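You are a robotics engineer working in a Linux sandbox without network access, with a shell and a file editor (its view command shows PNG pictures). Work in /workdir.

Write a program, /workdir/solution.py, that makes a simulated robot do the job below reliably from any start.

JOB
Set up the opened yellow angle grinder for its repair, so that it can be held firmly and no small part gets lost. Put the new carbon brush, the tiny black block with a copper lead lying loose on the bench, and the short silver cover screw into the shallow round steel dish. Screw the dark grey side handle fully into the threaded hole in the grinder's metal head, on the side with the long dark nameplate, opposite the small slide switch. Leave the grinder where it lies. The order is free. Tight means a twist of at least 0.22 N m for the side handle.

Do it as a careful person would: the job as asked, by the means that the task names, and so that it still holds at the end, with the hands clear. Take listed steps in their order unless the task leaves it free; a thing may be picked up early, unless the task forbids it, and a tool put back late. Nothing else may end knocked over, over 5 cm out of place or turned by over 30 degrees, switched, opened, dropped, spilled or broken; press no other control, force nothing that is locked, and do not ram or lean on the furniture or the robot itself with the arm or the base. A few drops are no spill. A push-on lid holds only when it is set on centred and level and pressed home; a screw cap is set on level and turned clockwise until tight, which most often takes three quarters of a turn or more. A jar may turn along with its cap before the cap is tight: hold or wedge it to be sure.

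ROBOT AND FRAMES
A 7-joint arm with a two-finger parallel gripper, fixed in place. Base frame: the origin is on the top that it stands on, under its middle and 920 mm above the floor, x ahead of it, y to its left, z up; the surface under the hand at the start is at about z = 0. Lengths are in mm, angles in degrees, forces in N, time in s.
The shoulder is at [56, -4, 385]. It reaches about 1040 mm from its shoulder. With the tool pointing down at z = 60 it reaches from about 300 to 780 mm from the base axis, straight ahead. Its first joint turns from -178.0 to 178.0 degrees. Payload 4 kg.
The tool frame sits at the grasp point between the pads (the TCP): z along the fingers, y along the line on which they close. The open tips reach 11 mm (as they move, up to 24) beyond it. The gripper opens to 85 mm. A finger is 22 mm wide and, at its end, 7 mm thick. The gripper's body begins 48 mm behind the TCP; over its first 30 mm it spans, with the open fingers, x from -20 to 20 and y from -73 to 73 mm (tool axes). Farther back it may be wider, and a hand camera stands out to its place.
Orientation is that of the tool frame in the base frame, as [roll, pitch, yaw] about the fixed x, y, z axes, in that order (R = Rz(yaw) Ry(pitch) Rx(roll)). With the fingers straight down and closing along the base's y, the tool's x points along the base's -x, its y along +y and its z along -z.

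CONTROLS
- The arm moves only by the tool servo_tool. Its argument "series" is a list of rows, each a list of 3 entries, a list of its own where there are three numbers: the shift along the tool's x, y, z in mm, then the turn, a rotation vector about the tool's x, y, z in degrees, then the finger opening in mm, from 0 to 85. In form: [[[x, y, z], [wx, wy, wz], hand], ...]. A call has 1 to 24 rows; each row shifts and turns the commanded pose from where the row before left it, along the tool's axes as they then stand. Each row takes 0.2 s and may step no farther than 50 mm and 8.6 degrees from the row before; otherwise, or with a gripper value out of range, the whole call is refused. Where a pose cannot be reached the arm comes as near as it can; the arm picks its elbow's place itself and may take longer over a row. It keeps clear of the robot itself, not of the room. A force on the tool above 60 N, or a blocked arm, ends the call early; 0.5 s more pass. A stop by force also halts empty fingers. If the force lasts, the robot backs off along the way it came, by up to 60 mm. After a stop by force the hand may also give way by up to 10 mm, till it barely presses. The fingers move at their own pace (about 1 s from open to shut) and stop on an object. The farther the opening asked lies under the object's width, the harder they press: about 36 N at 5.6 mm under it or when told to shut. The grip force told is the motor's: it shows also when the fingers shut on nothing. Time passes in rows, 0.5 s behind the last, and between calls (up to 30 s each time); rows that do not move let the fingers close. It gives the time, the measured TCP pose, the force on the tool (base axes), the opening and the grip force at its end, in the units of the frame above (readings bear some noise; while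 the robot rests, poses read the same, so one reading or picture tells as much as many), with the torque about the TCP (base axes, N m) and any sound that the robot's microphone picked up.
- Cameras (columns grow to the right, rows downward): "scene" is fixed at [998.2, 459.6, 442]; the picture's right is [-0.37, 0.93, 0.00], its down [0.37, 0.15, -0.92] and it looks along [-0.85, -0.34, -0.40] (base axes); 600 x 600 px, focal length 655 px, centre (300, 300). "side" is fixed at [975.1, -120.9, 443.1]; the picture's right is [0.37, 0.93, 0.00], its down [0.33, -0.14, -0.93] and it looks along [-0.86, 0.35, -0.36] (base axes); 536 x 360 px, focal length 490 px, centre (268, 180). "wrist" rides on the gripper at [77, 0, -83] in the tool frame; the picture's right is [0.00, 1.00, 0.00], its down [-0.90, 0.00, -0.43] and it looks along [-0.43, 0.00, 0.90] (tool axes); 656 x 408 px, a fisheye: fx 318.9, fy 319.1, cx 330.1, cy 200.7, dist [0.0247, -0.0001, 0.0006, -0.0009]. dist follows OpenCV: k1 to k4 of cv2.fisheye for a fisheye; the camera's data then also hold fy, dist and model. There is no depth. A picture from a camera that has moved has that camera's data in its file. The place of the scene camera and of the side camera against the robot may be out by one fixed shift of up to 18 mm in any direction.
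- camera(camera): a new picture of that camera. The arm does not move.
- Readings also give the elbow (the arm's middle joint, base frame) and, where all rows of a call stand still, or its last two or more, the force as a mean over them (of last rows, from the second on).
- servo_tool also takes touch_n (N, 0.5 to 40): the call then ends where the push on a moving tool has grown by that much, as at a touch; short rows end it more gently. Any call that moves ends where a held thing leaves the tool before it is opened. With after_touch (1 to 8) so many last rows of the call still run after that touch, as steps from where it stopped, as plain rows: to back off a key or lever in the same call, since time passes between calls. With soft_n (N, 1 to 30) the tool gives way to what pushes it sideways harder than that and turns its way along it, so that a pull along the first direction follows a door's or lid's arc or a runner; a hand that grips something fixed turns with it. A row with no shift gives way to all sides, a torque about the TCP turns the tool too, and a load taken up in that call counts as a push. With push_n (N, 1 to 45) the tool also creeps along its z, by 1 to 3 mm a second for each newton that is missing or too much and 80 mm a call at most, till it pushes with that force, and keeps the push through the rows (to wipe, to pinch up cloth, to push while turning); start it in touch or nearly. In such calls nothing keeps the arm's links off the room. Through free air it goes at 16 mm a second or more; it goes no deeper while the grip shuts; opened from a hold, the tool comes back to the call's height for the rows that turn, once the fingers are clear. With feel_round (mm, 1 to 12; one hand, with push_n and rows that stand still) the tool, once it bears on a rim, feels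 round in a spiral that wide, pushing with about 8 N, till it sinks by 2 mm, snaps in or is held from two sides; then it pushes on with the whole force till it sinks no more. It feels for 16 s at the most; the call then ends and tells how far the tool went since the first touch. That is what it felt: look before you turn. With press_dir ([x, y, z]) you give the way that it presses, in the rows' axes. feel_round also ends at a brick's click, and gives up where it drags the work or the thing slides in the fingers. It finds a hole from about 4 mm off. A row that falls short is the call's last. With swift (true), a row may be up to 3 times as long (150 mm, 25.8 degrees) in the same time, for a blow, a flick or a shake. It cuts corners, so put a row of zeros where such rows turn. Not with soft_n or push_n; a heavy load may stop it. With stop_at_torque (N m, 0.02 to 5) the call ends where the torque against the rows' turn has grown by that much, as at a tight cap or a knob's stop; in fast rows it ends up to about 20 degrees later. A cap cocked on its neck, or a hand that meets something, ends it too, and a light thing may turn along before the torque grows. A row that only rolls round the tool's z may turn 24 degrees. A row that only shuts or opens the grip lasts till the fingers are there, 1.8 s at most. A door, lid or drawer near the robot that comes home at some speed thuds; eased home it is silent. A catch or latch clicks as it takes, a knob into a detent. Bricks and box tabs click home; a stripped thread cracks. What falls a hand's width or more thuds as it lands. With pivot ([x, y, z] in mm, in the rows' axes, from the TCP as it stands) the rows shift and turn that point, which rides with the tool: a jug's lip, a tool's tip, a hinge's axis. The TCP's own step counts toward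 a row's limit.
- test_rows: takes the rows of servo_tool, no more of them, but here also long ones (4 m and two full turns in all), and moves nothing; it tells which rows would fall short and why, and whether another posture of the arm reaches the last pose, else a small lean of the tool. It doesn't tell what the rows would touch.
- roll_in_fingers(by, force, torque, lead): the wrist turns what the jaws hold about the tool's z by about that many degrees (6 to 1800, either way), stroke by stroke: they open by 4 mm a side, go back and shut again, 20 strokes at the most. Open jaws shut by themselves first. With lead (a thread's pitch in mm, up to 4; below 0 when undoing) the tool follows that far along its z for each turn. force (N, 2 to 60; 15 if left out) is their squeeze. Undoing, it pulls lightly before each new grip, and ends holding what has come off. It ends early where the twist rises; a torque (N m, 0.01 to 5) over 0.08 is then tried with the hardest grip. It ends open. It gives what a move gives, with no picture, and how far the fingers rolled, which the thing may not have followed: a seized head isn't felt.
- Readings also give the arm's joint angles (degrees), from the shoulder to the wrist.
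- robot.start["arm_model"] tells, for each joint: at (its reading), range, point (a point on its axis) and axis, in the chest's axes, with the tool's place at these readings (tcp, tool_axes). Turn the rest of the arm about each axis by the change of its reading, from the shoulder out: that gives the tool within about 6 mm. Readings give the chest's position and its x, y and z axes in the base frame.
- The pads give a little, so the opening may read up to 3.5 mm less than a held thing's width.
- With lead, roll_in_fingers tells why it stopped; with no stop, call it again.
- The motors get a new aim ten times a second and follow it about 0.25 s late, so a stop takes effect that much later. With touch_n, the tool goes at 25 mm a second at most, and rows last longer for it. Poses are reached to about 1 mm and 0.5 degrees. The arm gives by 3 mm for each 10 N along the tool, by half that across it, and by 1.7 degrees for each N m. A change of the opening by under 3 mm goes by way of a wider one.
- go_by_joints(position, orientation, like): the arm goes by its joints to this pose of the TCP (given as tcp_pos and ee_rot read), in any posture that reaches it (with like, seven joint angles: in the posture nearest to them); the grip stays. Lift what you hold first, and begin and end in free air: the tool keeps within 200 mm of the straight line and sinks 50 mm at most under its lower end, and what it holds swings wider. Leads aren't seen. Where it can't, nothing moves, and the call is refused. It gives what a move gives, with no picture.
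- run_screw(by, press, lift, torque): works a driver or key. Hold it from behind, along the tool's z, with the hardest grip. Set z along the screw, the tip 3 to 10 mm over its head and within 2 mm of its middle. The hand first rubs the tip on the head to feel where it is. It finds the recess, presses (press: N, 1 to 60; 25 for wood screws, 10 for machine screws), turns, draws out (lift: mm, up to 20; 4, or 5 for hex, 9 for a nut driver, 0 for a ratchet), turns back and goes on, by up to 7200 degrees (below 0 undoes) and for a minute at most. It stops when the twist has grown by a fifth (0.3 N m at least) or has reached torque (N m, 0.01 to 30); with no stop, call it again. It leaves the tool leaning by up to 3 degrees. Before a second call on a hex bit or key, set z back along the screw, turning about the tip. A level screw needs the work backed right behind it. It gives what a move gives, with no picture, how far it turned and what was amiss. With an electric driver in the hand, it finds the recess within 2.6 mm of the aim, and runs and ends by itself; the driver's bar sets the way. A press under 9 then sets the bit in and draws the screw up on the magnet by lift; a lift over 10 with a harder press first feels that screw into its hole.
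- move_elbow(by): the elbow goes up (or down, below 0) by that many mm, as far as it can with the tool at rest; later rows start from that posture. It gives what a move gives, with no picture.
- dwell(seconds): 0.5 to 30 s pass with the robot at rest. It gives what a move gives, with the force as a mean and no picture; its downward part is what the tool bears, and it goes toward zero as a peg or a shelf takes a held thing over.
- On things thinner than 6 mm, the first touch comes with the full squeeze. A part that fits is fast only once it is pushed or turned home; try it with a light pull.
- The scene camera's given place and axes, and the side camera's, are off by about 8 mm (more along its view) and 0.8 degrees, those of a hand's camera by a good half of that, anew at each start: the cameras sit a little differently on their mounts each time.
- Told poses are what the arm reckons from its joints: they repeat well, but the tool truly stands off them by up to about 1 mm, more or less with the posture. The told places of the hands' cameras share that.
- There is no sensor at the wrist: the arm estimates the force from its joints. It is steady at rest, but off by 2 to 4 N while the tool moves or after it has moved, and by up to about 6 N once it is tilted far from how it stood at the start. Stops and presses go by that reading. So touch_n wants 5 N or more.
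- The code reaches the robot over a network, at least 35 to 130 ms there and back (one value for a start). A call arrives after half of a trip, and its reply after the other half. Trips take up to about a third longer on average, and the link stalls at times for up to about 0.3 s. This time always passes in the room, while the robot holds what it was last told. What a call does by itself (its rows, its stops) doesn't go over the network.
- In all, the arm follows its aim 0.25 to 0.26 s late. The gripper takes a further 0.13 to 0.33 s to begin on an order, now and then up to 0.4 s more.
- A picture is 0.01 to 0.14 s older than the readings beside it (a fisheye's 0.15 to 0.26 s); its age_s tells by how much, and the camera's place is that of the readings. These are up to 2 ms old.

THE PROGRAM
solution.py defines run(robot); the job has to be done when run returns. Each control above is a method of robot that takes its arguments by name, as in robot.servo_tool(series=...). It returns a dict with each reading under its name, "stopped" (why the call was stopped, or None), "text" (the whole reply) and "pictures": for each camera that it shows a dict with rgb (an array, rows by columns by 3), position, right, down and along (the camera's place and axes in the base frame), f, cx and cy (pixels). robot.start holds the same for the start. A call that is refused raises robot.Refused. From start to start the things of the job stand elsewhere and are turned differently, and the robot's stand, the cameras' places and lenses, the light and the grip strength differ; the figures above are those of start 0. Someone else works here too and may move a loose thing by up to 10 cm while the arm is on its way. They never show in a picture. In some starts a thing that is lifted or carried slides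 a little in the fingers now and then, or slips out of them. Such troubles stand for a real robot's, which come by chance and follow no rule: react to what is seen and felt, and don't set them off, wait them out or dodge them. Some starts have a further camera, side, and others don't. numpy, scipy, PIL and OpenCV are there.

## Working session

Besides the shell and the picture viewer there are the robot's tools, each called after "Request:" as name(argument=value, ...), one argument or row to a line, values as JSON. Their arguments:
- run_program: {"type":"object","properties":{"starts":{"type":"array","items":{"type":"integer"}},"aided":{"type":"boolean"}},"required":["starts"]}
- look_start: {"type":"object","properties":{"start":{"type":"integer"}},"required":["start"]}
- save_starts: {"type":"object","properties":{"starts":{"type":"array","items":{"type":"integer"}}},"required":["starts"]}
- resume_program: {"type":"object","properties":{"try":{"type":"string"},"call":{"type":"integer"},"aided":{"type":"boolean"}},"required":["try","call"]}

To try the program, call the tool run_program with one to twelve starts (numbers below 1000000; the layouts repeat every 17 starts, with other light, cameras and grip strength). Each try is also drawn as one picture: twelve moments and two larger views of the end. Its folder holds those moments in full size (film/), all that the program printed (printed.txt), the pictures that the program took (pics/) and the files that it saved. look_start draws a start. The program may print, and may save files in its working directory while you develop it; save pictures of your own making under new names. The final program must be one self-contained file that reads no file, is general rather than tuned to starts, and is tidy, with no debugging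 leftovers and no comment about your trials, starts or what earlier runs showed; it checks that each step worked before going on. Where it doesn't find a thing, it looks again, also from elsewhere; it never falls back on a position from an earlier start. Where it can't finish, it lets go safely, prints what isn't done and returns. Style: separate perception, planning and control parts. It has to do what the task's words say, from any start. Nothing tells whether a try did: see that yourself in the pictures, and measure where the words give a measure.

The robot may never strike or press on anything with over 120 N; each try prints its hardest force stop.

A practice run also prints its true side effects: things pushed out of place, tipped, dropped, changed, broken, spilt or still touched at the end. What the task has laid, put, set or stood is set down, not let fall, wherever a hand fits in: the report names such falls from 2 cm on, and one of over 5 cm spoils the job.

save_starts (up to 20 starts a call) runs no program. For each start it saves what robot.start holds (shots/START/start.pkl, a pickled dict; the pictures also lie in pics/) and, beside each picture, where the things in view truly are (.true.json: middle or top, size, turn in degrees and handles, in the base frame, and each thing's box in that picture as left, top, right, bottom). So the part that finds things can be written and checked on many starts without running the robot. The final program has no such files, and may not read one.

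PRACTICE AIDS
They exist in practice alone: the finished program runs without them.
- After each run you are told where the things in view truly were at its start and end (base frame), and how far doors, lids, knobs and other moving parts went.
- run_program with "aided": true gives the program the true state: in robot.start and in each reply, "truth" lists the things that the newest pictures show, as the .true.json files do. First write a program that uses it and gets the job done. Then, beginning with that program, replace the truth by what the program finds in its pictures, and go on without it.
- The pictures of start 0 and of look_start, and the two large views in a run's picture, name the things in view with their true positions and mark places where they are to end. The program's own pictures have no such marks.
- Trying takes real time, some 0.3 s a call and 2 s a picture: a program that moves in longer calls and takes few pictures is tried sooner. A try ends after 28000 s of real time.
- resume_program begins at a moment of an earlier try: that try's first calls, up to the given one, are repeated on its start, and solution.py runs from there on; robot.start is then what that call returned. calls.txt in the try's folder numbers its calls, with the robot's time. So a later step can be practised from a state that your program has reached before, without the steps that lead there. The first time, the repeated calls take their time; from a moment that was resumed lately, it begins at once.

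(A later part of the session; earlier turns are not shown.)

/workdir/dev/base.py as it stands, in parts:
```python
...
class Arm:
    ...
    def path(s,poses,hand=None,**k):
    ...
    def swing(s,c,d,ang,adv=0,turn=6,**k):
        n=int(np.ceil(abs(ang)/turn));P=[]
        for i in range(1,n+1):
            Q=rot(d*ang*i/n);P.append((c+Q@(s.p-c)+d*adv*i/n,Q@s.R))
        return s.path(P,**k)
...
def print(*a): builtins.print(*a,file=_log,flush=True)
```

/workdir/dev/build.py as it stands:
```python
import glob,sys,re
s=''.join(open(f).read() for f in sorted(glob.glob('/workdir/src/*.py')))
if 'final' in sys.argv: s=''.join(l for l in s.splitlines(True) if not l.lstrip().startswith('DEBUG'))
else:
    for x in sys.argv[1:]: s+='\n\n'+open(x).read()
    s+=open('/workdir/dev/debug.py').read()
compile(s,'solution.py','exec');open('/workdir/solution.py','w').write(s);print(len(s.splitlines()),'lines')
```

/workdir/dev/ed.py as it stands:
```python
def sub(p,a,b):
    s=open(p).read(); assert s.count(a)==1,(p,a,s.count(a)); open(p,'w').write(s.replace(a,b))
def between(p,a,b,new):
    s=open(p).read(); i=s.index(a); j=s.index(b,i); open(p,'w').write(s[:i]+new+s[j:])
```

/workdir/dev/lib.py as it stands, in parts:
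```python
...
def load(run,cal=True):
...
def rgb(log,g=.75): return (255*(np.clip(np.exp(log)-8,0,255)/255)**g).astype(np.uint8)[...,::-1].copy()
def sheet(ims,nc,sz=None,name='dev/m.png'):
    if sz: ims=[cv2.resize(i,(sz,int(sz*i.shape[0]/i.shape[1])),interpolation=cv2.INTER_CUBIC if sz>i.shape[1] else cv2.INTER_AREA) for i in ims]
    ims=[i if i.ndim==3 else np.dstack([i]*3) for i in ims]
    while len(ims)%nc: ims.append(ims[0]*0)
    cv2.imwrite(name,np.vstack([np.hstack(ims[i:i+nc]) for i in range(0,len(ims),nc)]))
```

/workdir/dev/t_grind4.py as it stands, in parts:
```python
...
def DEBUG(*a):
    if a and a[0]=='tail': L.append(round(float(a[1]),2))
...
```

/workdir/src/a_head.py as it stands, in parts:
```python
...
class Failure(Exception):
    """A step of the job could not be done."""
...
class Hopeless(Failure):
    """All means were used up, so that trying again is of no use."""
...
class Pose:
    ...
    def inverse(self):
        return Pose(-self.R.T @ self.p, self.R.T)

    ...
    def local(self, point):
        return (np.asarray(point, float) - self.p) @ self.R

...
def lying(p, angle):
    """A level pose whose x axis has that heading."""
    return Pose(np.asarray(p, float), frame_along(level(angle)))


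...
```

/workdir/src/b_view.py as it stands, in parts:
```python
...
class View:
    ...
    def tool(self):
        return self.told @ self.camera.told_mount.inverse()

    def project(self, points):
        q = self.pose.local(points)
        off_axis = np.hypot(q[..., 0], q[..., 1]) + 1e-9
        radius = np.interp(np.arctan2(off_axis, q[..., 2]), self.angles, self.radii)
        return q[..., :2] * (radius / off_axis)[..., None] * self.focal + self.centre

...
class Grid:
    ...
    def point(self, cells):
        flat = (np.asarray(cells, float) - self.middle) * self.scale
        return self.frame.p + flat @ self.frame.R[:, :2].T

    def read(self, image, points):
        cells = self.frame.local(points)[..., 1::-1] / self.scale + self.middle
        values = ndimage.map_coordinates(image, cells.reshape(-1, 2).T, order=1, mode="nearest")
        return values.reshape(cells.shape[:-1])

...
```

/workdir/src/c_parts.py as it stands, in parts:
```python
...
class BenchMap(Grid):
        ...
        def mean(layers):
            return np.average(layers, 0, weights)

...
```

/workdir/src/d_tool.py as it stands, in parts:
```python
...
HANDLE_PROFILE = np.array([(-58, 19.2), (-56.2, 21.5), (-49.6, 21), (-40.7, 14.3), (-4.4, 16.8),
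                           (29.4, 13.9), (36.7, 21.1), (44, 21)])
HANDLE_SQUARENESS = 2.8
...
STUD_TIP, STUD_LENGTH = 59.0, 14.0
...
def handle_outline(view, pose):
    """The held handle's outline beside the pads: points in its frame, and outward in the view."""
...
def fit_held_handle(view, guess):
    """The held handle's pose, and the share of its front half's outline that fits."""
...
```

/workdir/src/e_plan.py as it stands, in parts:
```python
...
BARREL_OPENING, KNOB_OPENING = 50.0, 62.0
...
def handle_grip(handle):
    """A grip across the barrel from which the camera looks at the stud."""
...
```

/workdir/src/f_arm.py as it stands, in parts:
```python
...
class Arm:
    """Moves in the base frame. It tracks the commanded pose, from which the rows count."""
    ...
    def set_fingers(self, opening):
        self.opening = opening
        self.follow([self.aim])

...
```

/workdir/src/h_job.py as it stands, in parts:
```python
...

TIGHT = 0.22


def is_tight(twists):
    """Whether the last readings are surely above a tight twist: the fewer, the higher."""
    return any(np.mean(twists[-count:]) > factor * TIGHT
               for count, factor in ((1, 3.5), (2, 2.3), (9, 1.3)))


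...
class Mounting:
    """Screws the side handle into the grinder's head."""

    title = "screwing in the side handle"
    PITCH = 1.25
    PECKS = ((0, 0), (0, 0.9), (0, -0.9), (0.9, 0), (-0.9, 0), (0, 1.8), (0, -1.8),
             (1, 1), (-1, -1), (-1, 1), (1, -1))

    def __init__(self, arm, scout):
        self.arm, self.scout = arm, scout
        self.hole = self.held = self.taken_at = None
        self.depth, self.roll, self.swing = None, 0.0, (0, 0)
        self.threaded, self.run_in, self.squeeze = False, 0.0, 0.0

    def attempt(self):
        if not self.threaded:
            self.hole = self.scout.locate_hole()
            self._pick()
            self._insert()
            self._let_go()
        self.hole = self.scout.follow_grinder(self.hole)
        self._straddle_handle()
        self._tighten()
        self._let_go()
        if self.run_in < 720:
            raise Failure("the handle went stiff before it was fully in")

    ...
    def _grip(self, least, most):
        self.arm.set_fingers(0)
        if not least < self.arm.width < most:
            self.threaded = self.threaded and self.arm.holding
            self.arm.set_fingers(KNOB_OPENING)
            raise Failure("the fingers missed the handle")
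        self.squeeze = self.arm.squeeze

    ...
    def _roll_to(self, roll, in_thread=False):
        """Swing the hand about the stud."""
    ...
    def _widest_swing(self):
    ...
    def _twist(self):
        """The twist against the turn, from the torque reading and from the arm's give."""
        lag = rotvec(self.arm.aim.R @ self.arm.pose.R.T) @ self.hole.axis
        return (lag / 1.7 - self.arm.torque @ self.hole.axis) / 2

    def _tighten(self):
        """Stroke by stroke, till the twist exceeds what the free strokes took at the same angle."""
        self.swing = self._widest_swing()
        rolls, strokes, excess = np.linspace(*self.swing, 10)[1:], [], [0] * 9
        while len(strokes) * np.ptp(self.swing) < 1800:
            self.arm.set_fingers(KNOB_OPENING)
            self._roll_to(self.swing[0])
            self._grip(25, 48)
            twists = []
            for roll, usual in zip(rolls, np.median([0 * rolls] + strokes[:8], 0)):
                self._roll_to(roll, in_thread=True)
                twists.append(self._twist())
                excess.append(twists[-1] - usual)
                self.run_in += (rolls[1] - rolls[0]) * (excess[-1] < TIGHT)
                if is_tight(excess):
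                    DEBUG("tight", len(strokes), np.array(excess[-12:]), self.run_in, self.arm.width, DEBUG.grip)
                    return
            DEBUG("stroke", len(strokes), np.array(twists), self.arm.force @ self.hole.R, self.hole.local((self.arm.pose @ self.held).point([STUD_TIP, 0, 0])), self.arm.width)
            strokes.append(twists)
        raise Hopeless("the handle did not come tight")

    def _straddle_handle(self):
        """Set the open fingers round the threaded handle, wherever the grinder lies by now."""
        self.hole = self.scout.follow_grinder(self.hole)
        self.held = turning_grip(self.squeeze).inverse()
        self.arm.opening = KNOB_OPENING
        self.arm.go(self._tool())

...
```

```bash
cd /workdir && for r in 25 110; do echo == $r; sed -n '/\] pull/,/stroke 2/p' runs/018_start$r/log.txt | cut -c1-150; grep "\] tight" runs/018_start$r/log.txt | tail -1 | cut -c1-150; done; grep "push -\?[0-3] " runs/018_start110/log.txt | grep -v "push -[23]" | cut -c1-100; echo; grep -h "stroke 0" runs/01[78]*/log.txt | cut -d']' -f2- | cut -c1-120
```

```text
== 25
[136 263s #36] pull (-45, 45) 11.31 6.65 -0.0
[145 278s #38] grinder 0.77 True [479.43  24.07  50.  ] -133.78
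[145 278s #38] follow [0.5  1.24 0.  ] 0.64
[147 280s #39] grinder 0.76 True [479.42  24.15  50.  ] -133.89
[147 280s #39] follow [-0.05 -0.06  0.  ] -0.11
[164 306s #39] tight 0 [0.   0.   0.   0.22 0.18 0.24 0.17 0.29 0.41 0.42 0.52 0.49] 20.0 31.6 39.7
[169 312s #40] FAILED screwing in the side handle the handle went stiff before it was fully in
[175 321s #42] grinder 0.78 True [479.47  23.8   50.  ] -133.57
[175 321s #42] follow [0.22 0.28 0.  ] 0.32
[177 323s #43] grinder 0.78 True [479.47  24.5   50.  ] -133.59
[177 323s #43] follow [-0.51 -0.48  0.  ] -0.02
[194 349s #43] stroke 0 [0.14 0.13 0.17 0.2  0.04 0.27 0.31 0.38 0.44] [-2.07  2.17  1.6 ] [ 8.6  -0.45  1.12] 31.6
[206 364s #43] stroke 1 [ 0.09  0.03 -0.    0.15  0.11  0.14  0.39  0.27  0.41] [-6.04  1.85  2.9 ] [ 9.23 -0.52  1.68] 31.6
[218 378s #43] stroke 2 [0.02 0.2  0.05 0.12 0.15 0.38 0.3  0.28 0.37] [-4.01  0.74  1.7 ] [ 9.94 -0.43  1.23] 31.6
[306 486s #43] tight 10 [ 0.08 -0.08  0.07 -0.01  0.19 -0.06  0.15 -0.02  0.15  0.31  0.36  0.7 ] 830.0 31.6 39.9
== 110
[211 352s #48] pull (-45, 45) 12.31 7.63 -0.0
[220 366s #50] grinder 0.76 True [478.39  23.54  50.  ] -134.02
[220 366s #50] follow [0.06 1.5  0.  ] 0.4
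[222 369s #51] grinder 0.75 True [478.56  24.09  50.  ] -134.18
[222 369s #51] follow [-0.52 -0.27  0.  ] -0.17
[239 395s #51] tight 0 [0.   0.   0.   0.48 0.37 0.23 0.34 0.31 0.26 0.31 0.22 0.12] 10.0 41.6 28.2
[244 401s #52] FAILED screwing in the side handle the handle went stiff before it was fully in
[251 411s #54] grinder 0.79 True [478.32  23.77  50.  ] -133.46
[251 411s #54] follow [0.4  0.06 0.  ] 0.73
[253 413s #55] grinder 0.78 True [478.57  23.96  50.  ] -133.62
[253 413s #55] follow [-0.31  0.05  0.  ] -0.16
[270 440s #55] stroke 0 [ 0.26  0.25  0.31  0.29 -0.01  0.24  0.06  0.12  0.08] [-1.29  2.08  1.1 ] [10.33 -0.97  0.97] 41.6
[282 454s #55] stroke 1 [0.24 0.18 0.03 0.24 0.07 0.06 0.04 0.05 0.22] [-0.78  2.71  0.5 ] [10.92 -0.39  1.06] 41.6
[294 469s #55] stroke 2 [0.26 0.23 0.19 0.1  0.24 0.15 0.02 0.11 0.06] [-3.95  0.52  0.7 ] [11.05 -0.67  0.57] 41.6
[382 580s #55] tight 10 [ 0.   -0.05 -0.02 -0.17  0.12 -0.18  0.22 -0.02  0.07  0.23  0.42  0.97] 810.0 43.6 28.5
[112 236s #34]   push -1 -0.53 [-1.2   0.15  0.18] [ 0.76  0.94 -1.82]
[113 237s #34]   push 0 0.91 [-1.13  0.07  0.08] [ 0.74  0.9  -2.16]
[114 238s #34]   push 1 0.6 [ 0.14  0.06 -0.32] [ 0.67  0.1  -2.15]
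[115 240s #34]   push 2 1.91 [ 1.12 -0.09  0.56] [-0.6  -0.19 -2.86]
[116 241s #34]   push 3 3.35 [ 1.77 -0.14  0.88] [-1.46 -0.64 -1.37]
[131 259s #37]   push -1 1.52 [-1.7   0.   -0.12] [-0.48  0.12 -1.3 ]
[132 260s #37]   push 0 0.77 [-0.07  0.06 -0.52] [-0.64  0.2  -1.82]
[133 262s #37]   push 1 2.23 [ 0.    0.13 -0.52] [-0.82  0.06 -1.93]
[134 263s #37]   push 2 4.51 [0.49 0.19 0.26] [-2.32  0.05 -1.94]
[149 281s #40]   push -1 -1.89 [-1.05  0.32  0.59] [ 1.92  0.38 -2.09]
[150 282s #40]   push 0 -1.6 [ 0.28 -0.33 -0.03] [ 1.16  0.76 -2.6 ]
[151 283s #40]   push 1 0.24 [ 0.28 -0.33 -0.03] [ 0.84  0.97 -2.78]
[152 284s #40]   push 2 2.46 [1.19 0.01 0.55] [-1.22  1.31 -2.65]
[167 303s #43]   push -1 0.4 [-1.06 -0.51 -0.26] [-0.29  1.7  -1.67]
[168 304s #43]   push 0 0.01 [-0.2   0.05  0.14] [ 0.2   1.62 -1.76]
[169 305s #43]   push 1 2.53 [ 0.71 -0.03 -0.17] [-2.17  1.49 -1.41]
[170 306s #43]   push 2 4.57 [ 1.13 -0.15  0.23] [-3.32  1.55 -0.76]
[185 324s #46]   push -1 0.33 [-1.46 -0.62 -0.45] [ 0.37  1.35 -3.29]
[186 326s #46]   push 0 1.6 [-0.67  0.01 -0.05] [-0.54  1.37 -2.85]
[187 327s #46]   push 1 0.38 [ 0.95 -0.08 -0.25] [-0.26  0.92 -3.13]
[188 328s #46]   push 2 1.6 [ 0.88 -0.15  0.35] [ 0.    0.95 -3.17]
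[189 329s #46]   push 3 0.27 [ 2.3   0.12 -0.05] [ 0.74  0.84 -2.95]

 stroke 0 [ 0.03 -0.05 -0.07  0.07 -0.02 -0.07 -0.17 -0.1  -0.2 ] [ 0.92 -3.13 -0.4 ] [ 8.78 -0.52 -0.04] 41.7
 stroke 0 [ 0.01  0.03 -0.06  0.1   0.15 -0.05  0.14  0.11  0.19] [0.34 2.68 0.1 ] [ 9.02  0.42 -0.07] 31.6
 stroke 0 [ 0.06 -0.1   0.02 -0.11 -0.14 -0.06 -0.1  -0.01 -0.  ] [-2.47  0.11  2.9 ] [9.04 0.06 1.2 ] 41.6
 stroke 0 [-0.09  0.13  0.25  0.17  0.35  0.15  0.14  0.05  0.15] [-1.    3.62  2.6 ] [10.77  0.12  0.14] 31.6
 stroke 0 [-0.09 -0.02 -0.04  0.01 -0.06 -0.07  0.04 -0.07 -0.03] [-3.98 -1.21  0.4 ] [ 9.77 -0.09 -0.21] 31.6
 stroke 0 [-0.05 -0.12 -0.11 -0.06 -0.04 -0.05  0.04  0.14  0.18] [1.5  5.63 2.5 ] [ 8.52  0.79 -0.67] 31.6
 stroke 0 [0.01 0.15 0.22 0.26 0.28 0.31 0.26 0.27 0.51] [-4.45  3.77  2.6 ] [ 8.56 -0.32  0.18] 31.6
 stroke 0 [-0.    0.02  0.06  0.18 -0.04  0.07  0.05  0.06  0.08] [ 3.31 -2.08  1.1 ] [9.99 0.55 0.62] 31.6
 stroke 0 [ 0.07 -0.01  0.09 -0.13  0.04  0.08  0.13 -0.12  0.15] [-0.72 -0.4   0.1 ] [12.69 -1.02 -0.32] 31.6
 stroke 0 [-0.09 -0.17 -0.14  0.07 -0.05  0.17  0.07 -0.1  -0.01] [-0.64 -0.34  0.2 ] [ 8.22 -0.21 -0.1 ] 31.5
 stroke 0 [ 0.16  0.08  0.11 -0.01 -0.09  0.02 -0.   -0.08 -0.12] [ 0.6   1.68 -0.8 ] [10.01  0.22 -0.63] 31.6
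 stroke 0 [ 0.22  0.2   0.1   0.05  0.1   0.01 -0.02  0.16  0.03] [ 1.86  0.66 -2.2 ] [ 8.52 -0.6  -0.2 ] 31.7
 stroke 0 [ 0.26  0.25  0.31  0.29 -0.01  0.24  0.06  0.12  0.08] [-1.29  2.08  1.1 ] [10.33 -0.97  0.97] 41.6
 stroke 0 [0.14 0.13 0.17 0.2  0.04 0.27 0.31 0.38 0.44] [-2.07  2.17  1.6 ] [ 8.6  -0.45  1.12] 31.6
```

```bash
cd /workdir && cat > dev/pecks.py <<'EOF'
import sys,glob,re,numpy as np
np.set_printoptions(precision=1,suppress=True,linewidth=200)
def nums(l): return [float(x) for x in re.findall(r'-?\d+\.?\d*',l.split('] ',1)[1])]
A=[]
for r in sorted(sum([glob.glob(f'runs/{a}*') for a in sys.argv[1:]],[])):
    L=open(r+'/log.txt').read().splitlines();P=[]
    for l in L:
        if '] aim' in l: P.append(dict(aim=nums(l),p=[]))
        elif '  push' in l:
            n=nums(l)
            if not P[-1]['p'] or n[0]==P[-1]['p'][-1][0]+1 and n[0]<=6: P[-1]['p'].append(n)
    for k,p in enumerate(P):
        a=np.array(p['p']);ok=a[-1,0]>=6
        free=a[a[:,0]<-1];at=a[(a[:,0]>=0)&(a[:,0]<=2)];ins=a[a[:,0]>=3] if ok else a[-1:]
        d=ins[:,6:8].mean(0)-free[:,6:8].mean(0)
        if ok and k==0: A.append(np.r_[p['aim'][2],d,ins[:,3:5].mean(0)])
        if len(P)>1: print(r[5:],k,ok,'z',p['aim'][2],'at',at[:,3:5].mean(0),'x',a[-1,2],'dF',d)
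A=np.array(A);print(len(A),A.mean(0).round(2).tolist(),A.std(0));print(np.sort(A[:,0]));print(np.sort(A[:,1]));print(np.sort(A[:,2]))
EOF
python3 dev/pecks.py 013 014 015 016 017 018
```

```text
014_start2 0 False z 58.3 at [-0.4 -0.5] x 0.09 dF [ 0.1 -1.1]
014_start2 1 True z 58.7 at [-0.2 -0. ] x 5.55 dF [-0.7 -0.3]
014_start5 0 False z 58.3 at [ 0.1 -0.2] x -0.39 dF [-0.1 -0.2]
014_start5 1 True z 58.6 at [0.1 0.1] x 5.71 dF [-0.3  0. ]
014_start6 0 False z 58.7 at [ 0.4 -0.2] x 0.03 dF [-0. -0.]
014_start6 1 True z 58.6 at [-0.2  0. ] x 5.81 dF [-0.2 -0.3]
016_start33 0 False z 57.7 at [-0.2  0.2] x 0.05 dF [ 0.5 -0.9]
016_start33 1 True z 58.5 at [-0.  -0.2] x 5.68 dF [-0.7 -0.1]
017_start105 0 False z 57.8 at [ 0.  -0.1] x 0.42 dF [-1.5  0.7]
017_start105 1 True z 57.5 at [ 0.2 -0.1] x 5.78 dF [0.3 0.6]
017_start106 0 False z 59.0 at [ 0.1 -0.3] x 1.44 dF [-1.  -0.3]
017_start106 1 True z 57.6 at [-0.  -0.2] x 5.56 dF [1.  0.3]
018_start102 0 False z 58.7 at [-0.1 -0.1] x 1.11 dF [-0.2  0.6]
018_start102 1 True z 58.7 at [-0.  -0.4] x 6.0 dF [-0.2 -0.6]
018_start109 0 False z 57.6 at [ 0.1 -0.3] x 0.49 dF [-0.7  1.1]
018_start109 1 True z 58.2 at [0.1 0. ] x 5.97 dF [-1.3 -1.3]
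018_start110 0 False z 58.5 at [0.  0.1] x 1.77 dF [-1.1  1. ]
018_start110 1 False z 58.4 at [ 0.1 -0.3] x 0.49 dF [ 0.7 -1.1]
018_start110 2 False z 58.6 at [-0.2  0.2] x 1.19 dF [ 0.7 -0.8]
018_start110 3 False z 58.6 at [-0.   0.1] x 1.13 dF [0.1 1.2]
018_start110 4 True z 58.8 at [-0.1  0. ] x 5.42 dF [-0.6  0.8]
25 [58.35, -0.05, 0.13, -0.08, -0.1] [0.4 0.5 0.6 0.2 0.2]
[57.8 57.8 57.9 58.  58.  58.  58.1 58.1 58.2 58.2 58.2 58.3 58.3 58.3 58.3 58.3 58.4 58.5 58.6 58.7 58.9 58.9 58.9 59.  59.1]
[-1.1 -0.6 -0.6 -0.5 -0.3 -0.2 -0.2 -0.2 -0.1 -0.1 -0.1 -0.1 -0.1 -0.1 -0.1 -0.1 -0.   0.   0.1  0.2  0.2  0.4  0.6  0.9  1.3]
[-1.  -0.9 -0.7 -0.4 -0.3 -0.3 -0.2 -0.1 -0.1 -0.   0.1  0.1  0.1  0.2  0.2  0.3  0.3  0.3  0.3  0.3  0.4  0.5  1.   1.1  1.7]
```

```bash
cd /workdir && cat > dev/t_held2.py <<'EOF'
exec(open('dev/lib.py').read())
ims=[]
for run in sys.argv[1:]:
    S,cam=load('runs/'+run)
    v=[s for s in S if s['tag']=='_aim'][2]['v']
    h=lying([400,100,21.],-44.5);held=handle_grip(h).inverse()@h
    pose,share=fit_held_handle(v,v.tool@held)
    pts,_=handle_outline(v,pose);px=v.project(pose.point(pts))
    im=cv2.resize(rgb(v.log,.6)[40:300,200:460],None,fx=2,fy=2,interpolation=cv2.INTER_CUBIC)
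    for p in px[::2]: cv2.circle(im,tuple(np.int32((p-[200,40]+.25)*2+.5)),1,(0,0,255),-1)
    print(run,share);ims.append(im)
sheet(ims,3)
EOF
rm -f dev/m.png; python3 dev/t_held2.py 018_start108 018_start109 018_start110
```

```text
018_start108 0.7565217391304347
018_start109 0.7407407407407407
018_start110 0.8869565217391304
```

View /workdir/dev/m.png

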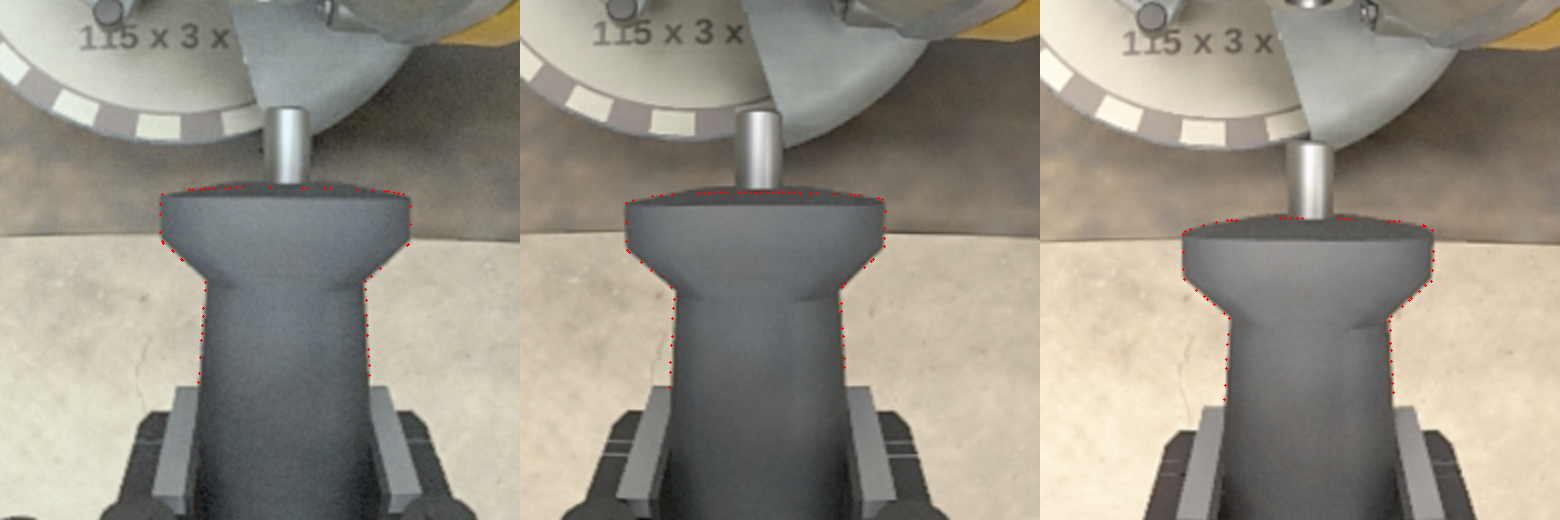

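```bash
cd /workdir && cat > dev/t_held3.py <<'EOF'
exec(open('dev/lib.py').read())
V=[]
for run in ['018_start108','018_start109','018_start110','018_start102','018_start107','017_start25','017_start104','016_start20']:
    S,cam=load('runs/'+run);V.append([s for s in S if s['tag']=='_aim'][2]['v'])
h=lying([400,100,21.],-44.5);held=handle_grip(h).inverse()@h
base=HANDLE_PROFILE.copy();ref=None
for tail in [[(44,21)],[(44,21),(45,6)],[(43.6,21),(45,6)],[(43.2,21),(45,6)],[(43.6,21),(45.8,6)],[(43.2,21),(44.4,14),(45.3,6)]]:
    HANDLE_PROFILE=np.vstack([base[:-1],tail]);R=[fit_held_handle(v,v.tool@held) for v in V]
    if ref is None: ref=[r[0] for r in R]
    d=np.array([a.local(r[0].point([59,0,0]))-[59,0,0] for a,r in zip(ref,R)])
    print(tail,np.array([r[1] for r in R]),'dx',d[:,0].mean().round(2),'dz',d[:,2])
EOF
python3 dev/t_held3.py
```

```text
[(44, 21)] [0.76 0.74 0.89 0.88 0.87 0.91 0.87 0.83] dx -0.0 dz [-0.  0. -0.  0. -0. -0. -0. -0.]
[(44, 21), (45, 6)] [0.83 0.8  0.88 0.86 0.88 0.91 0.87 0.82] dx -0.04 dz [-0.16 -0.24 -0.05 -0.62  0.02 -0.   -0.    0.02]
[(43.6, 21), (45, 6)] [0.89 0.8  0.89 0.81 0.85 0.91 0.85 0.78] dx 0.35 dz [0.47 0.97 0.81 1.07 0.49 0.54 0.85 0.66]
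[(43.2, 21), (45, 6)] [0.86 0.72 0.82 0.74 0.87 0.89 0.71 0.73] dx 0.62 dz [0.72 1.19 1.45 1.69 1.04 1.01 1.64 1.46]
[(43.6, 21), (45.8, 6)] [0.92 0.88 0.91 0.93 0.92 0.91 0.88 0.86] dx 0.24 dz [ 0.22  0.51  0.85 -0.53  0.44  0.54  0.95  0.56]
[(43.2, 21), (44.4, 14), (45.3, 6)] [0.85 0.75 0.86 0.8  0.92 0.89 0.79 0.81] dx 0.61 dz [0.67 1.03 1.63 0.93 1.24 1.01 1.78 1.45]
```

```bash
cd /workdir && sed -i 's/^for tail in .*/for tail in [[(44,21)],[(44,21),(45.6,6)],[(44,21),(46,6)],[(44,21),(46.4,6)],[(44,21),(45.8,9)],[(43.8,21),(46,6)]]:/' dev/t_held3.py && python3 dev/t_held3.py
```

```text
[(44, 21)] [0.76 0.74 0.89 0.88 0.87 0.91 0.87 0.83] dx -0.0 dz [-0.  0. -0.  0. -0. -0. -0. -0.]
[(44, 21), (45.6, 6)] [0.9  0.88 0.89 0.97 0.94 0.91 0.82 0.88] dx -0.08 dz [-0.31 -0.34 -0.09 -0.52 -0.35 -0.    0.   -0.46]
[(44, 21), (46, 6)] [0.91 0.82 0.88 0.91 0.88 0.91 0.88 0.85] dx -0.1 dz [-0.37 -0.41 -0.04 -1.23 -0.28 -0.    0.1  -0.38]
[(44, 21), (46.4, 6)] [0.92 0.85 0.92 0.83 0.92 0.91 0.89 0.85] dx -0.21 dz [-0.47 -0.6  -0.12 -2.42 -0.34 -0.   -0.04 -0.54]
[(44, 21), (45.8, 9)] [0.99 0.9  0.92 0.98 0.92 0.91 0.92 0.89] dx -0.06 dz [-0.26 -0.27  0.05 -0.92 -0.11 -0.    0.09 -0.31]
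[(43.8, 21), (46, 6)] [0.9  0.9  0.92 0.94 0.92 0.93 0.9  0.89] dx 0.05 dz [-0.1   0.09  0.49 -0.9   0.09  0.27  0.55 -0.11]
```

```bash
cd /workdir && python3 - <<'EOF'
exec(open('dev/ed.py').read())
sub('src/d_tool.py','(36.7, 21.1), (44, 21)])','(36.7, 21.1), (44, 21), (45.8, 9)])')
between('src/h_job.py','    def _tighten(self):','    def _straddle_handle','''    def _tighten(self):
        """Stroke by stroke, till the twist exceeds what the free strokes took at the same angle."""
        self.swing = self._widest_swing()
        rolls, strokes, excess = np.linspace(*self.swing, 10)[1:], [], [0] * 9
        while len(strokes) * np.ptp(self.swing) < 1800:
            self.arm.set_fingers(KNOB_OPENING)
            self._roll_to(self.swing[0])
            self._grip(25, 48)
            twists = []
            idle = np.median(strokes[:8], 0) if len(strokes) > 2 else 0 * rolls + TWIST_BIAS
            for roll, usual in zip(rolls, idle):
                self._roll_to(roll, in_thread=True)
                twists.append(self._twist())
                excess.append(twists[-1] - usual)
                self.run_in += (rolls[1] - rolls[0]) * (excess[-1] < TIGHT)
                if is_tight(excess):
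                    DEBUG("tight", len(strokes), np.array(excess[-12:]), self.run_in, self.arm.width, DEBUG.grip)
                    return
            DEBUG("stroke", len(strokes), np.array(twists), self.arm.force @ self.hole.R, self.hole.local((self.arm.pose @ self.held).point([STUD_TIP, 0, 0])), self.arm.width)
            strokes.append(twists)
        raise Hopeless("the handle did not come tight")

''')
sub('src/h_job.py','TIGHT = 0.22\n','TIGHT = 0.22\nTWIST_BIAS = 0.25\n')
EOF
cat > dev/t_tight.py <<'EOF'
import sys,glob,re,numpy as np
np.set_printoptions(precision=2,suppress=True,linewidth=200)
def nums(l): return [float(x) for x in re.findall(r'-?\d+\.?\d*',l.split('] ',1)[1])]
M=[]
for r in sorted(glob.glob('runs/01[5-9]*')+glob.glob('runs/02*')):
    try: S=[nums(l)[:10] for l in open(r+'/log.txt') if '] stroke' in l]
    except OSError: continue
    if len(S)<9: continue
    S=np.array(S)[:,1:];ex=[0]*9
    for k in range(len(S)-1):
        ex+=list(S[k]-(np.median(S[:min(k,8)],0) if k>2 else .25))
    ex=np.array(ex);M.append([np.convolve(ex,np.ones(n)/n,'valid').max() for n in (1,2,9)]+[np.median(S[:8],0).mean(),np.median(S[:8],0).min()])
M=np.array(M);print(len(M),'thr .77 .51 .286');print(np.sort(M,0)[[0,1,len(M)//2,-2,-1]])
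EOF
python3 dev/t_tight.py
```

```text
25 thr .77 .51 .286
[[ 0.14  0.07  0.02 -0.1  -0.2 ]
 [ 0.15  0.1   0.03 -0.08 -0.18]
 [ 0.2   0.15  0.05  0.04 -0.02]
 [ 0.34  0.22  0.09  0.2   0.09]
 [ 0.35  0.23  0.09  0.24  0.09]]
```

```bash
cd /workdir && python3 - <<'EOF'
exec(open('dev/ed.py').read())
sub('src/h_job.py','''        rolls, strokes, excess = np.linspace(*self.swing, 10)[1:], [], [0] * 9
''','''        strokes = self.free_strokes.setdefault(self.swing, [])
        rolls, excess = np.linspace(*self.swing, 10)[1:], [0] * 9
''')
sub('src/h_job.py','''        self.threaded, self.run_in, self.squeeze = False, 0.0, 0.0
''','''        self.threaded, self.run_in, self.squeeze = False, 0.0, 0.0
        self.free_strokes = {}
''')
sub('src/h_job.py','if self.run_in < 720:','if self.run_in < self.LEAST_RUN_IN:')
sub('src/h_job.py','np.ptp(self.swing) < 1800:','np.ptp(self.swing) < self.MOST_RUN_IN:')
sub('src/h_job.py','    PITCH = 1.25\n','    PITCH = 1.25\n    LEAST_RUN_IN, MOST_RUN_IN = 810, 1800\n')
sub('src/h_job.py','0 * rolls + TWIST_BIAS','[TWIST_BIAS] * len(rolls)')
sub('src/h_job.py','TWIST_BIAS = 0.25\n','TWIST_BIAS = 0.25  # what the arm may read without any load, in N m\n')
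EOF
python3 dev/build.py final; awk 'length>100{print FILENAME": "FNR": "length}' solution.py; grep -n "DEBUG\|truth" solution.py; python3 - <<'EOF'
import ast,re,collections
src=open('/workdir/solution.py').read();t=ast.parse(src)
names=[n.name for n in ast.walk(t) if isinstance(n,(ast.FunctionDef,ast.ClassDef))]
names+=[x.id for n in t.body if isinstance(n,ast.Assign) for tg in n.targets for x in ast.walk(tg) if isinstance(x,ast.Name)]
names+=[n.attr for n in ast.walk(t) if isinstance(n,ast.Attribute) and isinstance(n.ctx,ast.Store)]
print('unused',[n for n in set(names) if len(re.findall(r'\b'+n+r'\b',src))<2])
for f in ast.walk(t):
    if isinstance(f,ast.FunctionDef):
        st={n.id for n in ast.walk(f) if isinstance(n,ast.Name) and isinstance(n.ctx,ast.Store)}|{a.arg for a in f.args.args}
        ld={n.id for n in ast.walk(f) if isinstance(n,ast.Name) and isinstance(n.ctx,ast.Load)}
        if st-ld-{'_','self'}: print(f.name,st-ld)
EOF
python3 dev/build.py
```

```text
1499 lines
solution.py: 222: 102
solution.py: 1146: 101
solution.py: 1414: 102
unused ['__matmul__']
1564 lines
```

```bash
cd /workdir && grep -h ">>" runs/015_start16/log.txt | cut -c1-200; cat dev/build.py | head -30; cat > dev/x_faults.py <<'EOF'

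# dev only: let the screw and the handle go once in mid-carry, to exercise the recovery
_follow=Arm.follow
_done=set()
def _faulty(self,path,**g):
    f=sys._getframe(2).f_code.co_name
    kind='handle' if self.width>25 else 'screw' if self.width<9.5 else None
    if self.holding and kind and kind not in _done and f in('_place','_insert') and len(path)>11:
        _done.add(kind);k=7+int(abs(self.robot.start['tcp_pos'][1])*10)%7
        _follow(self,path[:k]);self.set_fingers(self.width+12);self.set_fingers(0)
        DEBUG('>> injected drop',kind,k,self.pose.p)
        raise Failure('injected slip')
    return _follow(self,path,**g)
Arm.follow=_faulty
EOF
python3 dev/build.py dev/x_faults.py
```

```text
[40 101s #15] >> servo_tool ['stopped in row 19: the held thing left the tool; the commanded pose is now the measured one'] [303.1, 399.6, 86.0] 0.0
import glob,sys,re
s=''.join(open(f).read() for f in sorted(glob.glob('/workdir/src/*.py')))
if 'final' in sys.argv: s=''.join(l for l in s.splitlines(True) if not l.lstrip().startswith('DEBUG'))
else:
    for x in sys.argv[1:]: s+='\n\n'+open(x).read()
    s+=open('/workdir/dev/debug.py').read()
compile(s,'solution.py','exec');open('/workdir/solution.py','w').write(s);print(len(s.splitlines()),'lines')
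1580 lines
```

Request:
run_program(
  starts=[2,10,6],
  aided=true,
)

```text
start 2: the program ran to its end; ended at 649 s after 380 calls; force stops 0; side effects: none; picture: runs/019_start2/film.png
truly, at the start (base frame, mm): new carbon brush middle [544.0, 309.0, 3.0], turned 45.0 degrees; steel parts dish middle [175.0, 352.0, 21.0], turned -3.0 degrees; cover screw middle [513.0, 237.0, 3.0], turned 45.0 degrees; side handle thread middle [475.0, -21.0, 58.0], turned 45.0 degrees; pin spanner middle [406.0, 361.0, 5.0], turned 51.0 degrees; brush box flap middle [336.0, 194.0, 16.0], turned to -0.0 degrees (shut 0.0, open 130.0); carbon brush box middle [336.0, 194.0, 8.0], turned 59.0 degrees; grinder switch middle [505.0, 102.0, 43.0], slid to -0.0 (shut 0.0, open 12.0); grinder plug middle [579.0, 423.0, 14.0], turned 65.0 degrees; upper brush spring middle [571.0, 123.0, 53.0], turned to 0.0 degrees (shut 0.0, open 80.0); side handle middle [340.0, 98.0, 21.0], turned 45.0 degrees; worn carbon brush middle [577.0, 126.0, 45.0], turned 45.0 degrees; spindle lock button middle [476.0, 9.0, 82.0], slid to -0.0 (shut 0.0, open 4.0); angle grinder middle [521.0, 70.0, 39.0], turned 135.0 degrees; diagonal pliers middle [658.0, 338.0, 9.0], turned 36.0 degrees; diagonal pliers handle middle [685.0, 324.0, 9.0], turned to 0.0 degrees (shut 0.0, open 32.0)
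truly, at the end (base frame, mm): new carbon brush middle [158.0, 368.0, 17.0], turned 159.0 degrees; steel parts dish middle [175.0, 352.0, 21.0], turned -3.0 degrees; cover screw middle [199.0, 357.0, 17.0], turned 162.0 degrees; side handle thread middle [477.0, -22.0, 58.0], turned 46.0 degrees; brush box flap middle [336.0, 194.0, 16.0], turned to -0.0 degrees (shut 0.0, open 130.0); carbon brush box middle [336.0, 194.0, 8.0], turned 59.0 degrees; flat screwdriver middle [230.0, 148.0, 10.0], turned -115.0 degrees; pin spanner middle [406.0, 361.0, 5.0], turned 51.0 degrees; spare switch middle [258.0, 39.0, 7.0], turned 55.0 degrees; spare switch rocker middle [267.0, 32.0, 7.0], turned to -10.0 degrees (shut -10.0, open 10.0); grinder switch middle [505.0, 102.0, 44.0], slid to -0.0 (shut 0.0, open 12.0); tape measure middle [271.0, -33.0, 17.0], turned 48.0 degrees; spindle lock button middle [478.0, 8.0, 82.0], slid to -0.0 (shut 0.0, open 4.0); angle grinder middle [521.0, 70.0, 39.0], turned 136.0 degrees; tape lock slider middle [294.0, -60.0, 18.0], slid to 0.0 (shut 0.0, open 6.0); disc guard middle [454.0, 15.0, 20.0], turned to 0.0 degrees (shut -40.0, open 40.0)
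truly, parts that move: brush box flap turns from 0 (shut) to 130 (open) degrees: -0 at the start, -0 to -0 on the way, -0 at the end; grinder switch slides from 0 (shut) to 12 (open) mm: -0 at the start, -0 to -0 on the way, -0 at the end; upper brush spring turns from 0 (shut) to 80 (open) degrees: 0 at the start, 0 to 0 on the way, 0 at the end; spindle lock button slides from 0 (shut) to 4 (open) mm: -0 at the start, -0 to -0 on the way, -0 at the end; diagonal pliers handle turns from 0 (shut) to 32 (open) degrees: 0 at the start, 0 to 0 on the way, 0 at the end; disc guard turns from -40 (shut) to 40 (open) degrees: -0 at the start, -0 to -0 on the way, 0 at the end; guard clamp lever turns from 0 (shut) to 70 (open) degrees: -0 at the start, -0 to -0 on the way, -0 at the end; spare switch rocker turns from -10 (shut) to 10 (open) degrees: -10 at the start, -10 to -10 on the way, -10 at the end
Done: putting the carbon brush into the dish.
Done: putting the cover screw into the dish.
Done: screwing in the side handle.

start 10: the program ran to its end; ended at 639 s after 380 calls; force stops 0; side effects: none; picture: runs/019_start10/film.png
truly, at the start (base frame, mm): new carbon brush middle [580.0, 344.0, 3.0], turned 45.0 degrees; steel parts dish middle [164.0, 345.0, 21.0], turned -148.0 degrees; cover screw middle [548.0, 272.0, 3.0], turned 45.0 degrees; side handle thread middle [511.0, 14.0, 58.0], turned 45.0 degrees; brush box flap middle [371.0, 230.0, 16.0], turned to -0.0 degrees (shut 0.0, open 130.0); pin spanner middle [441.0, 397.0, 5.0], turned 51.0 degrees; carbon brush box middle [371.0, 230.0, 8.0], turned 59.0 degrees; grinder switch middle [540.0, 138.0, 43.0], slid to -0.0 (shut 0.0, open 12.0); side handle middle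 [376.0, 133.0, 21.0], turned 45.0 degrees; upper brush spring middle [606.0, 158.0, 53.0], turned to 0.0 degrees (shut 0.0, open 80.0); worn carbon brush middle [612.0, 162.0, 45.0], turned 45.0 degrees; spindle lock button middle [512.0, 44.0, 82.0], slid to -0.0 (shut 0.0, open 4.0); grinder plug middle [614.0, 458.0, 14.0], turned 65.0 degrees; angle grinder middle [556.0, 105.0, 39.0], turned 135.0 degrees; flat screwdriver middle [266.0, 183.0, 10.0], turned -115.0 degrees; diagonal pliers middle [693.0, 373.0, 9.0], turned 35.0 degrees
truly, at the end (base frame, mm): new carbon brush middle [146.0, 361.0, 17.0], turned 159.0 degrees; steel parts dish middle [164.0, 345.0, 21.0], turned -148.0 degrees; cover screw middle [190.0, 357.0, 17.0], turned 161.0 degrees; side handle thread middle [513.0, 13.0, 58.0], turned 46.0 degrees; brush box flap middle [352.0, 251.0, 16.0], turned to -0.0 degrees (shut 0.0, open 130.0); carbon brush box middle [352.0, 251.0, 8.0], turned 61.0 degrees; flat screwdriver middle [266.0, 183.0, 10.0], turned -115.0 degrees; spare switch middle [293.0, 74.0, 7.0], turned 55.0 degrees; spare switch rocker middle [302.0, 68.0, 7.0], turned to -10.0 degrees (shut -10.0, open 10.0); pin spanner middle [441.0, 397.0, 5.0], turned 51.0 degrees; tape measure middle [307.0, 3.0, 17.0], turned 48.0 degrees; tape lock slider middle [330.0, -25.0, 18.0], slid to 0.0 (shut 0.0, open 6.0); tape hook middle [317.0, -32.0, 17.0], slid to -0.0 (shut 0.0, open 48.0); grinder switch middle [540.0, 137.0, 44.0], slid to -0.0 (shut 0.0, open 12.0); spindle lock button middle [514.0, 43.0, 82.0], slid to -0.0 (shut 0.0, open 4.0); disc guard middle [490.0, 50.0, 20.0], turned to -0.0 degrees (shut -40.0, open 40.0)
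truly, parts that move: brush box flap turns from 0 (shut) to 130 (open) degrees: -0 at the start, -0 to -0 on the way, -0 at the end; grinder switch slides from 0 (shut) to 12 (open) mm: -0 at the start, -0 to -0 on the way, -0 at the end; upper brush spring turns from 0 (shut) to 80 (open) degrees: 0 at the start, 0 to 0 on the way, 0 at the end; spindle lock button slides from 0 (shut) to 4 (open) mm: -0 at the start, -0 to -0 on the way, -0 at the end; spare switch rocker turns from -10 (shut) to 10 (open) degrees: -10 at the start, -10 to -10 on the way, -10 at the end; disc guard turns from -40 (shut) to 40 (open) degrees: -0 at the start, -0 to -0 on the way, -0 at the end; guard clamp lever turns from 0 (shut) to 70 (open) degrees: -0 at the start, -0 to -0 on the way, -0 at the end; tape lock slider slides from 0 (shut) to 6 (open) mm: 0 at the start, 0 to 0 on the way, 0 at the end
Done: putting the carbon brush into the dish.
Done: putting the cover screw into the dish.
Done: screwing in the side handle.

start 6: the program ran to its end; ended at 633 s after 389 calls; force stops 0; side effects: none; picture: runs/019_start6/film.png
truly, at the start (base frame, mm): new carbon brush middle [544.0, 309.0, 3.0], turned 45.0 degrees; steel parts dish middle [139.0, 296.0, 21.0], turned -151.0 degrees; cover screw middle [513.0, 237.0, 3.0], turned 45.0 degrees; side handle thread middle [475.0, -21.0, 58.0], turned 45.0 degrees; pin spanner middle [406.0, 361.0, 5.0], turned 51.0 degrees; brush box flap middle [336.0, 194.0, 16.0], turned to -0.0 degrees (shut 0.0, open 130.0); carbon brush box middle [336.0, 194.0, 8.0], turned 59.0 degrees; flat screwdriver middle [230.0, 147.0, 10.0], turned -115.0 degrees; side handle middle [340.0, 98.0, 21.0], turned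 45.0 degrees; spare switch middle [258.0, 39.0, 7.0], turned 55.0 degrees; grinder plug middle [579.0, 423.0, 14.0], turned 65.0 degrees
truly, at the end (base frame, mm): new carbon brush middle [123.0, 312.0, 17.0], turned 163.0 degrees; steel parts dish middle [139.0, 296.0, 21.0], turned -151.0 degrees; cover screw middle [163.0, 301.0, 17.0], turned 61.0 degrees; side handle thread middle [478.0, -25.0, 58.0], turned 47.0 degrees; brush box flap middle [336.0, 194.0, 16.0], turned to -0.0 degrees (shut 0.0, open 130.0); carbon brush box middle [336.0, 194.0, 8.0], turned 59.0 degrees; flat screwdriver middle [230.0, 147.0, 10.0], turned -115.0 degrees; pin spanner middle [406.0, 361.0, 5.0], turned 51.0 degrees; spare switch middle [258.0, 39.0, 7.0], turned 55.0 degrees; spare switch rocker middle [267.0, 32.0, 7.0], turned to -10.0 degrees (shut -10.0, open 10.0); tape measure middle [271.0, -33.0, 17.0], turned 48.0 degrees; grinder switch middle [504.0, 99.0, 44.0], slid to -0.0 (shut 0.0, open 12.0); tape lock slider middle [294.0, -60.0, 18.0], slid to 0.0 (shut 0.0, open 6.0); tape hook middle [282.0, -67.0, 17.0], slid to -0.0 (shut 0.0, open 48.0); spindle lock button middle [479.0, 5.0, 82.0], slid to -0.0 (shut 0.0, open 4.0); angle grinder middle [521.0, 67.0, 39.0], turned 137.0 degrees
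truly, parts that move: brush box flap turns from 0 (shut) to 130 (open) degrees: -0 at the start, -0 to -0 on the way, -0 at the end; grinder switch slides from 0 (shut) to 12 (open) mm: -0 at the start, -0 to -0 on the way, -0 at the end; spindle lock button slides from 0 (shut) to 4 (open) mm: -0 at the start, -0 to -0 on the way, -0 at the end; upper brush spring turns from 0 (shut) to 80 (open) degrees: 0 at the start, 0 to 0 on the way, 0 at the end; disc guard turns from -40 (shut) to 40 (open) degrees: -0 at the start, -0 to -0 on the way, -0 at the end; guard clamp lever turns from 0 (shut) to 70 (open) degrees: -0 at the start, -0 to -0 on the way, -0 at the end; spare switch rocker turns from -10 (shut) to 10 (open) degrees: -10 at the start, -10 to -10 on the way, -10 at the end; tape lock slider slides from 0 (shut) to 6 (open) mm: 0 at the start, 0 to 0 on the way, 0 at the end
Done: putting the carbon brush into the dish.
Done: putting the cover screw into the dish.
Done: screwing in the side handle.
```

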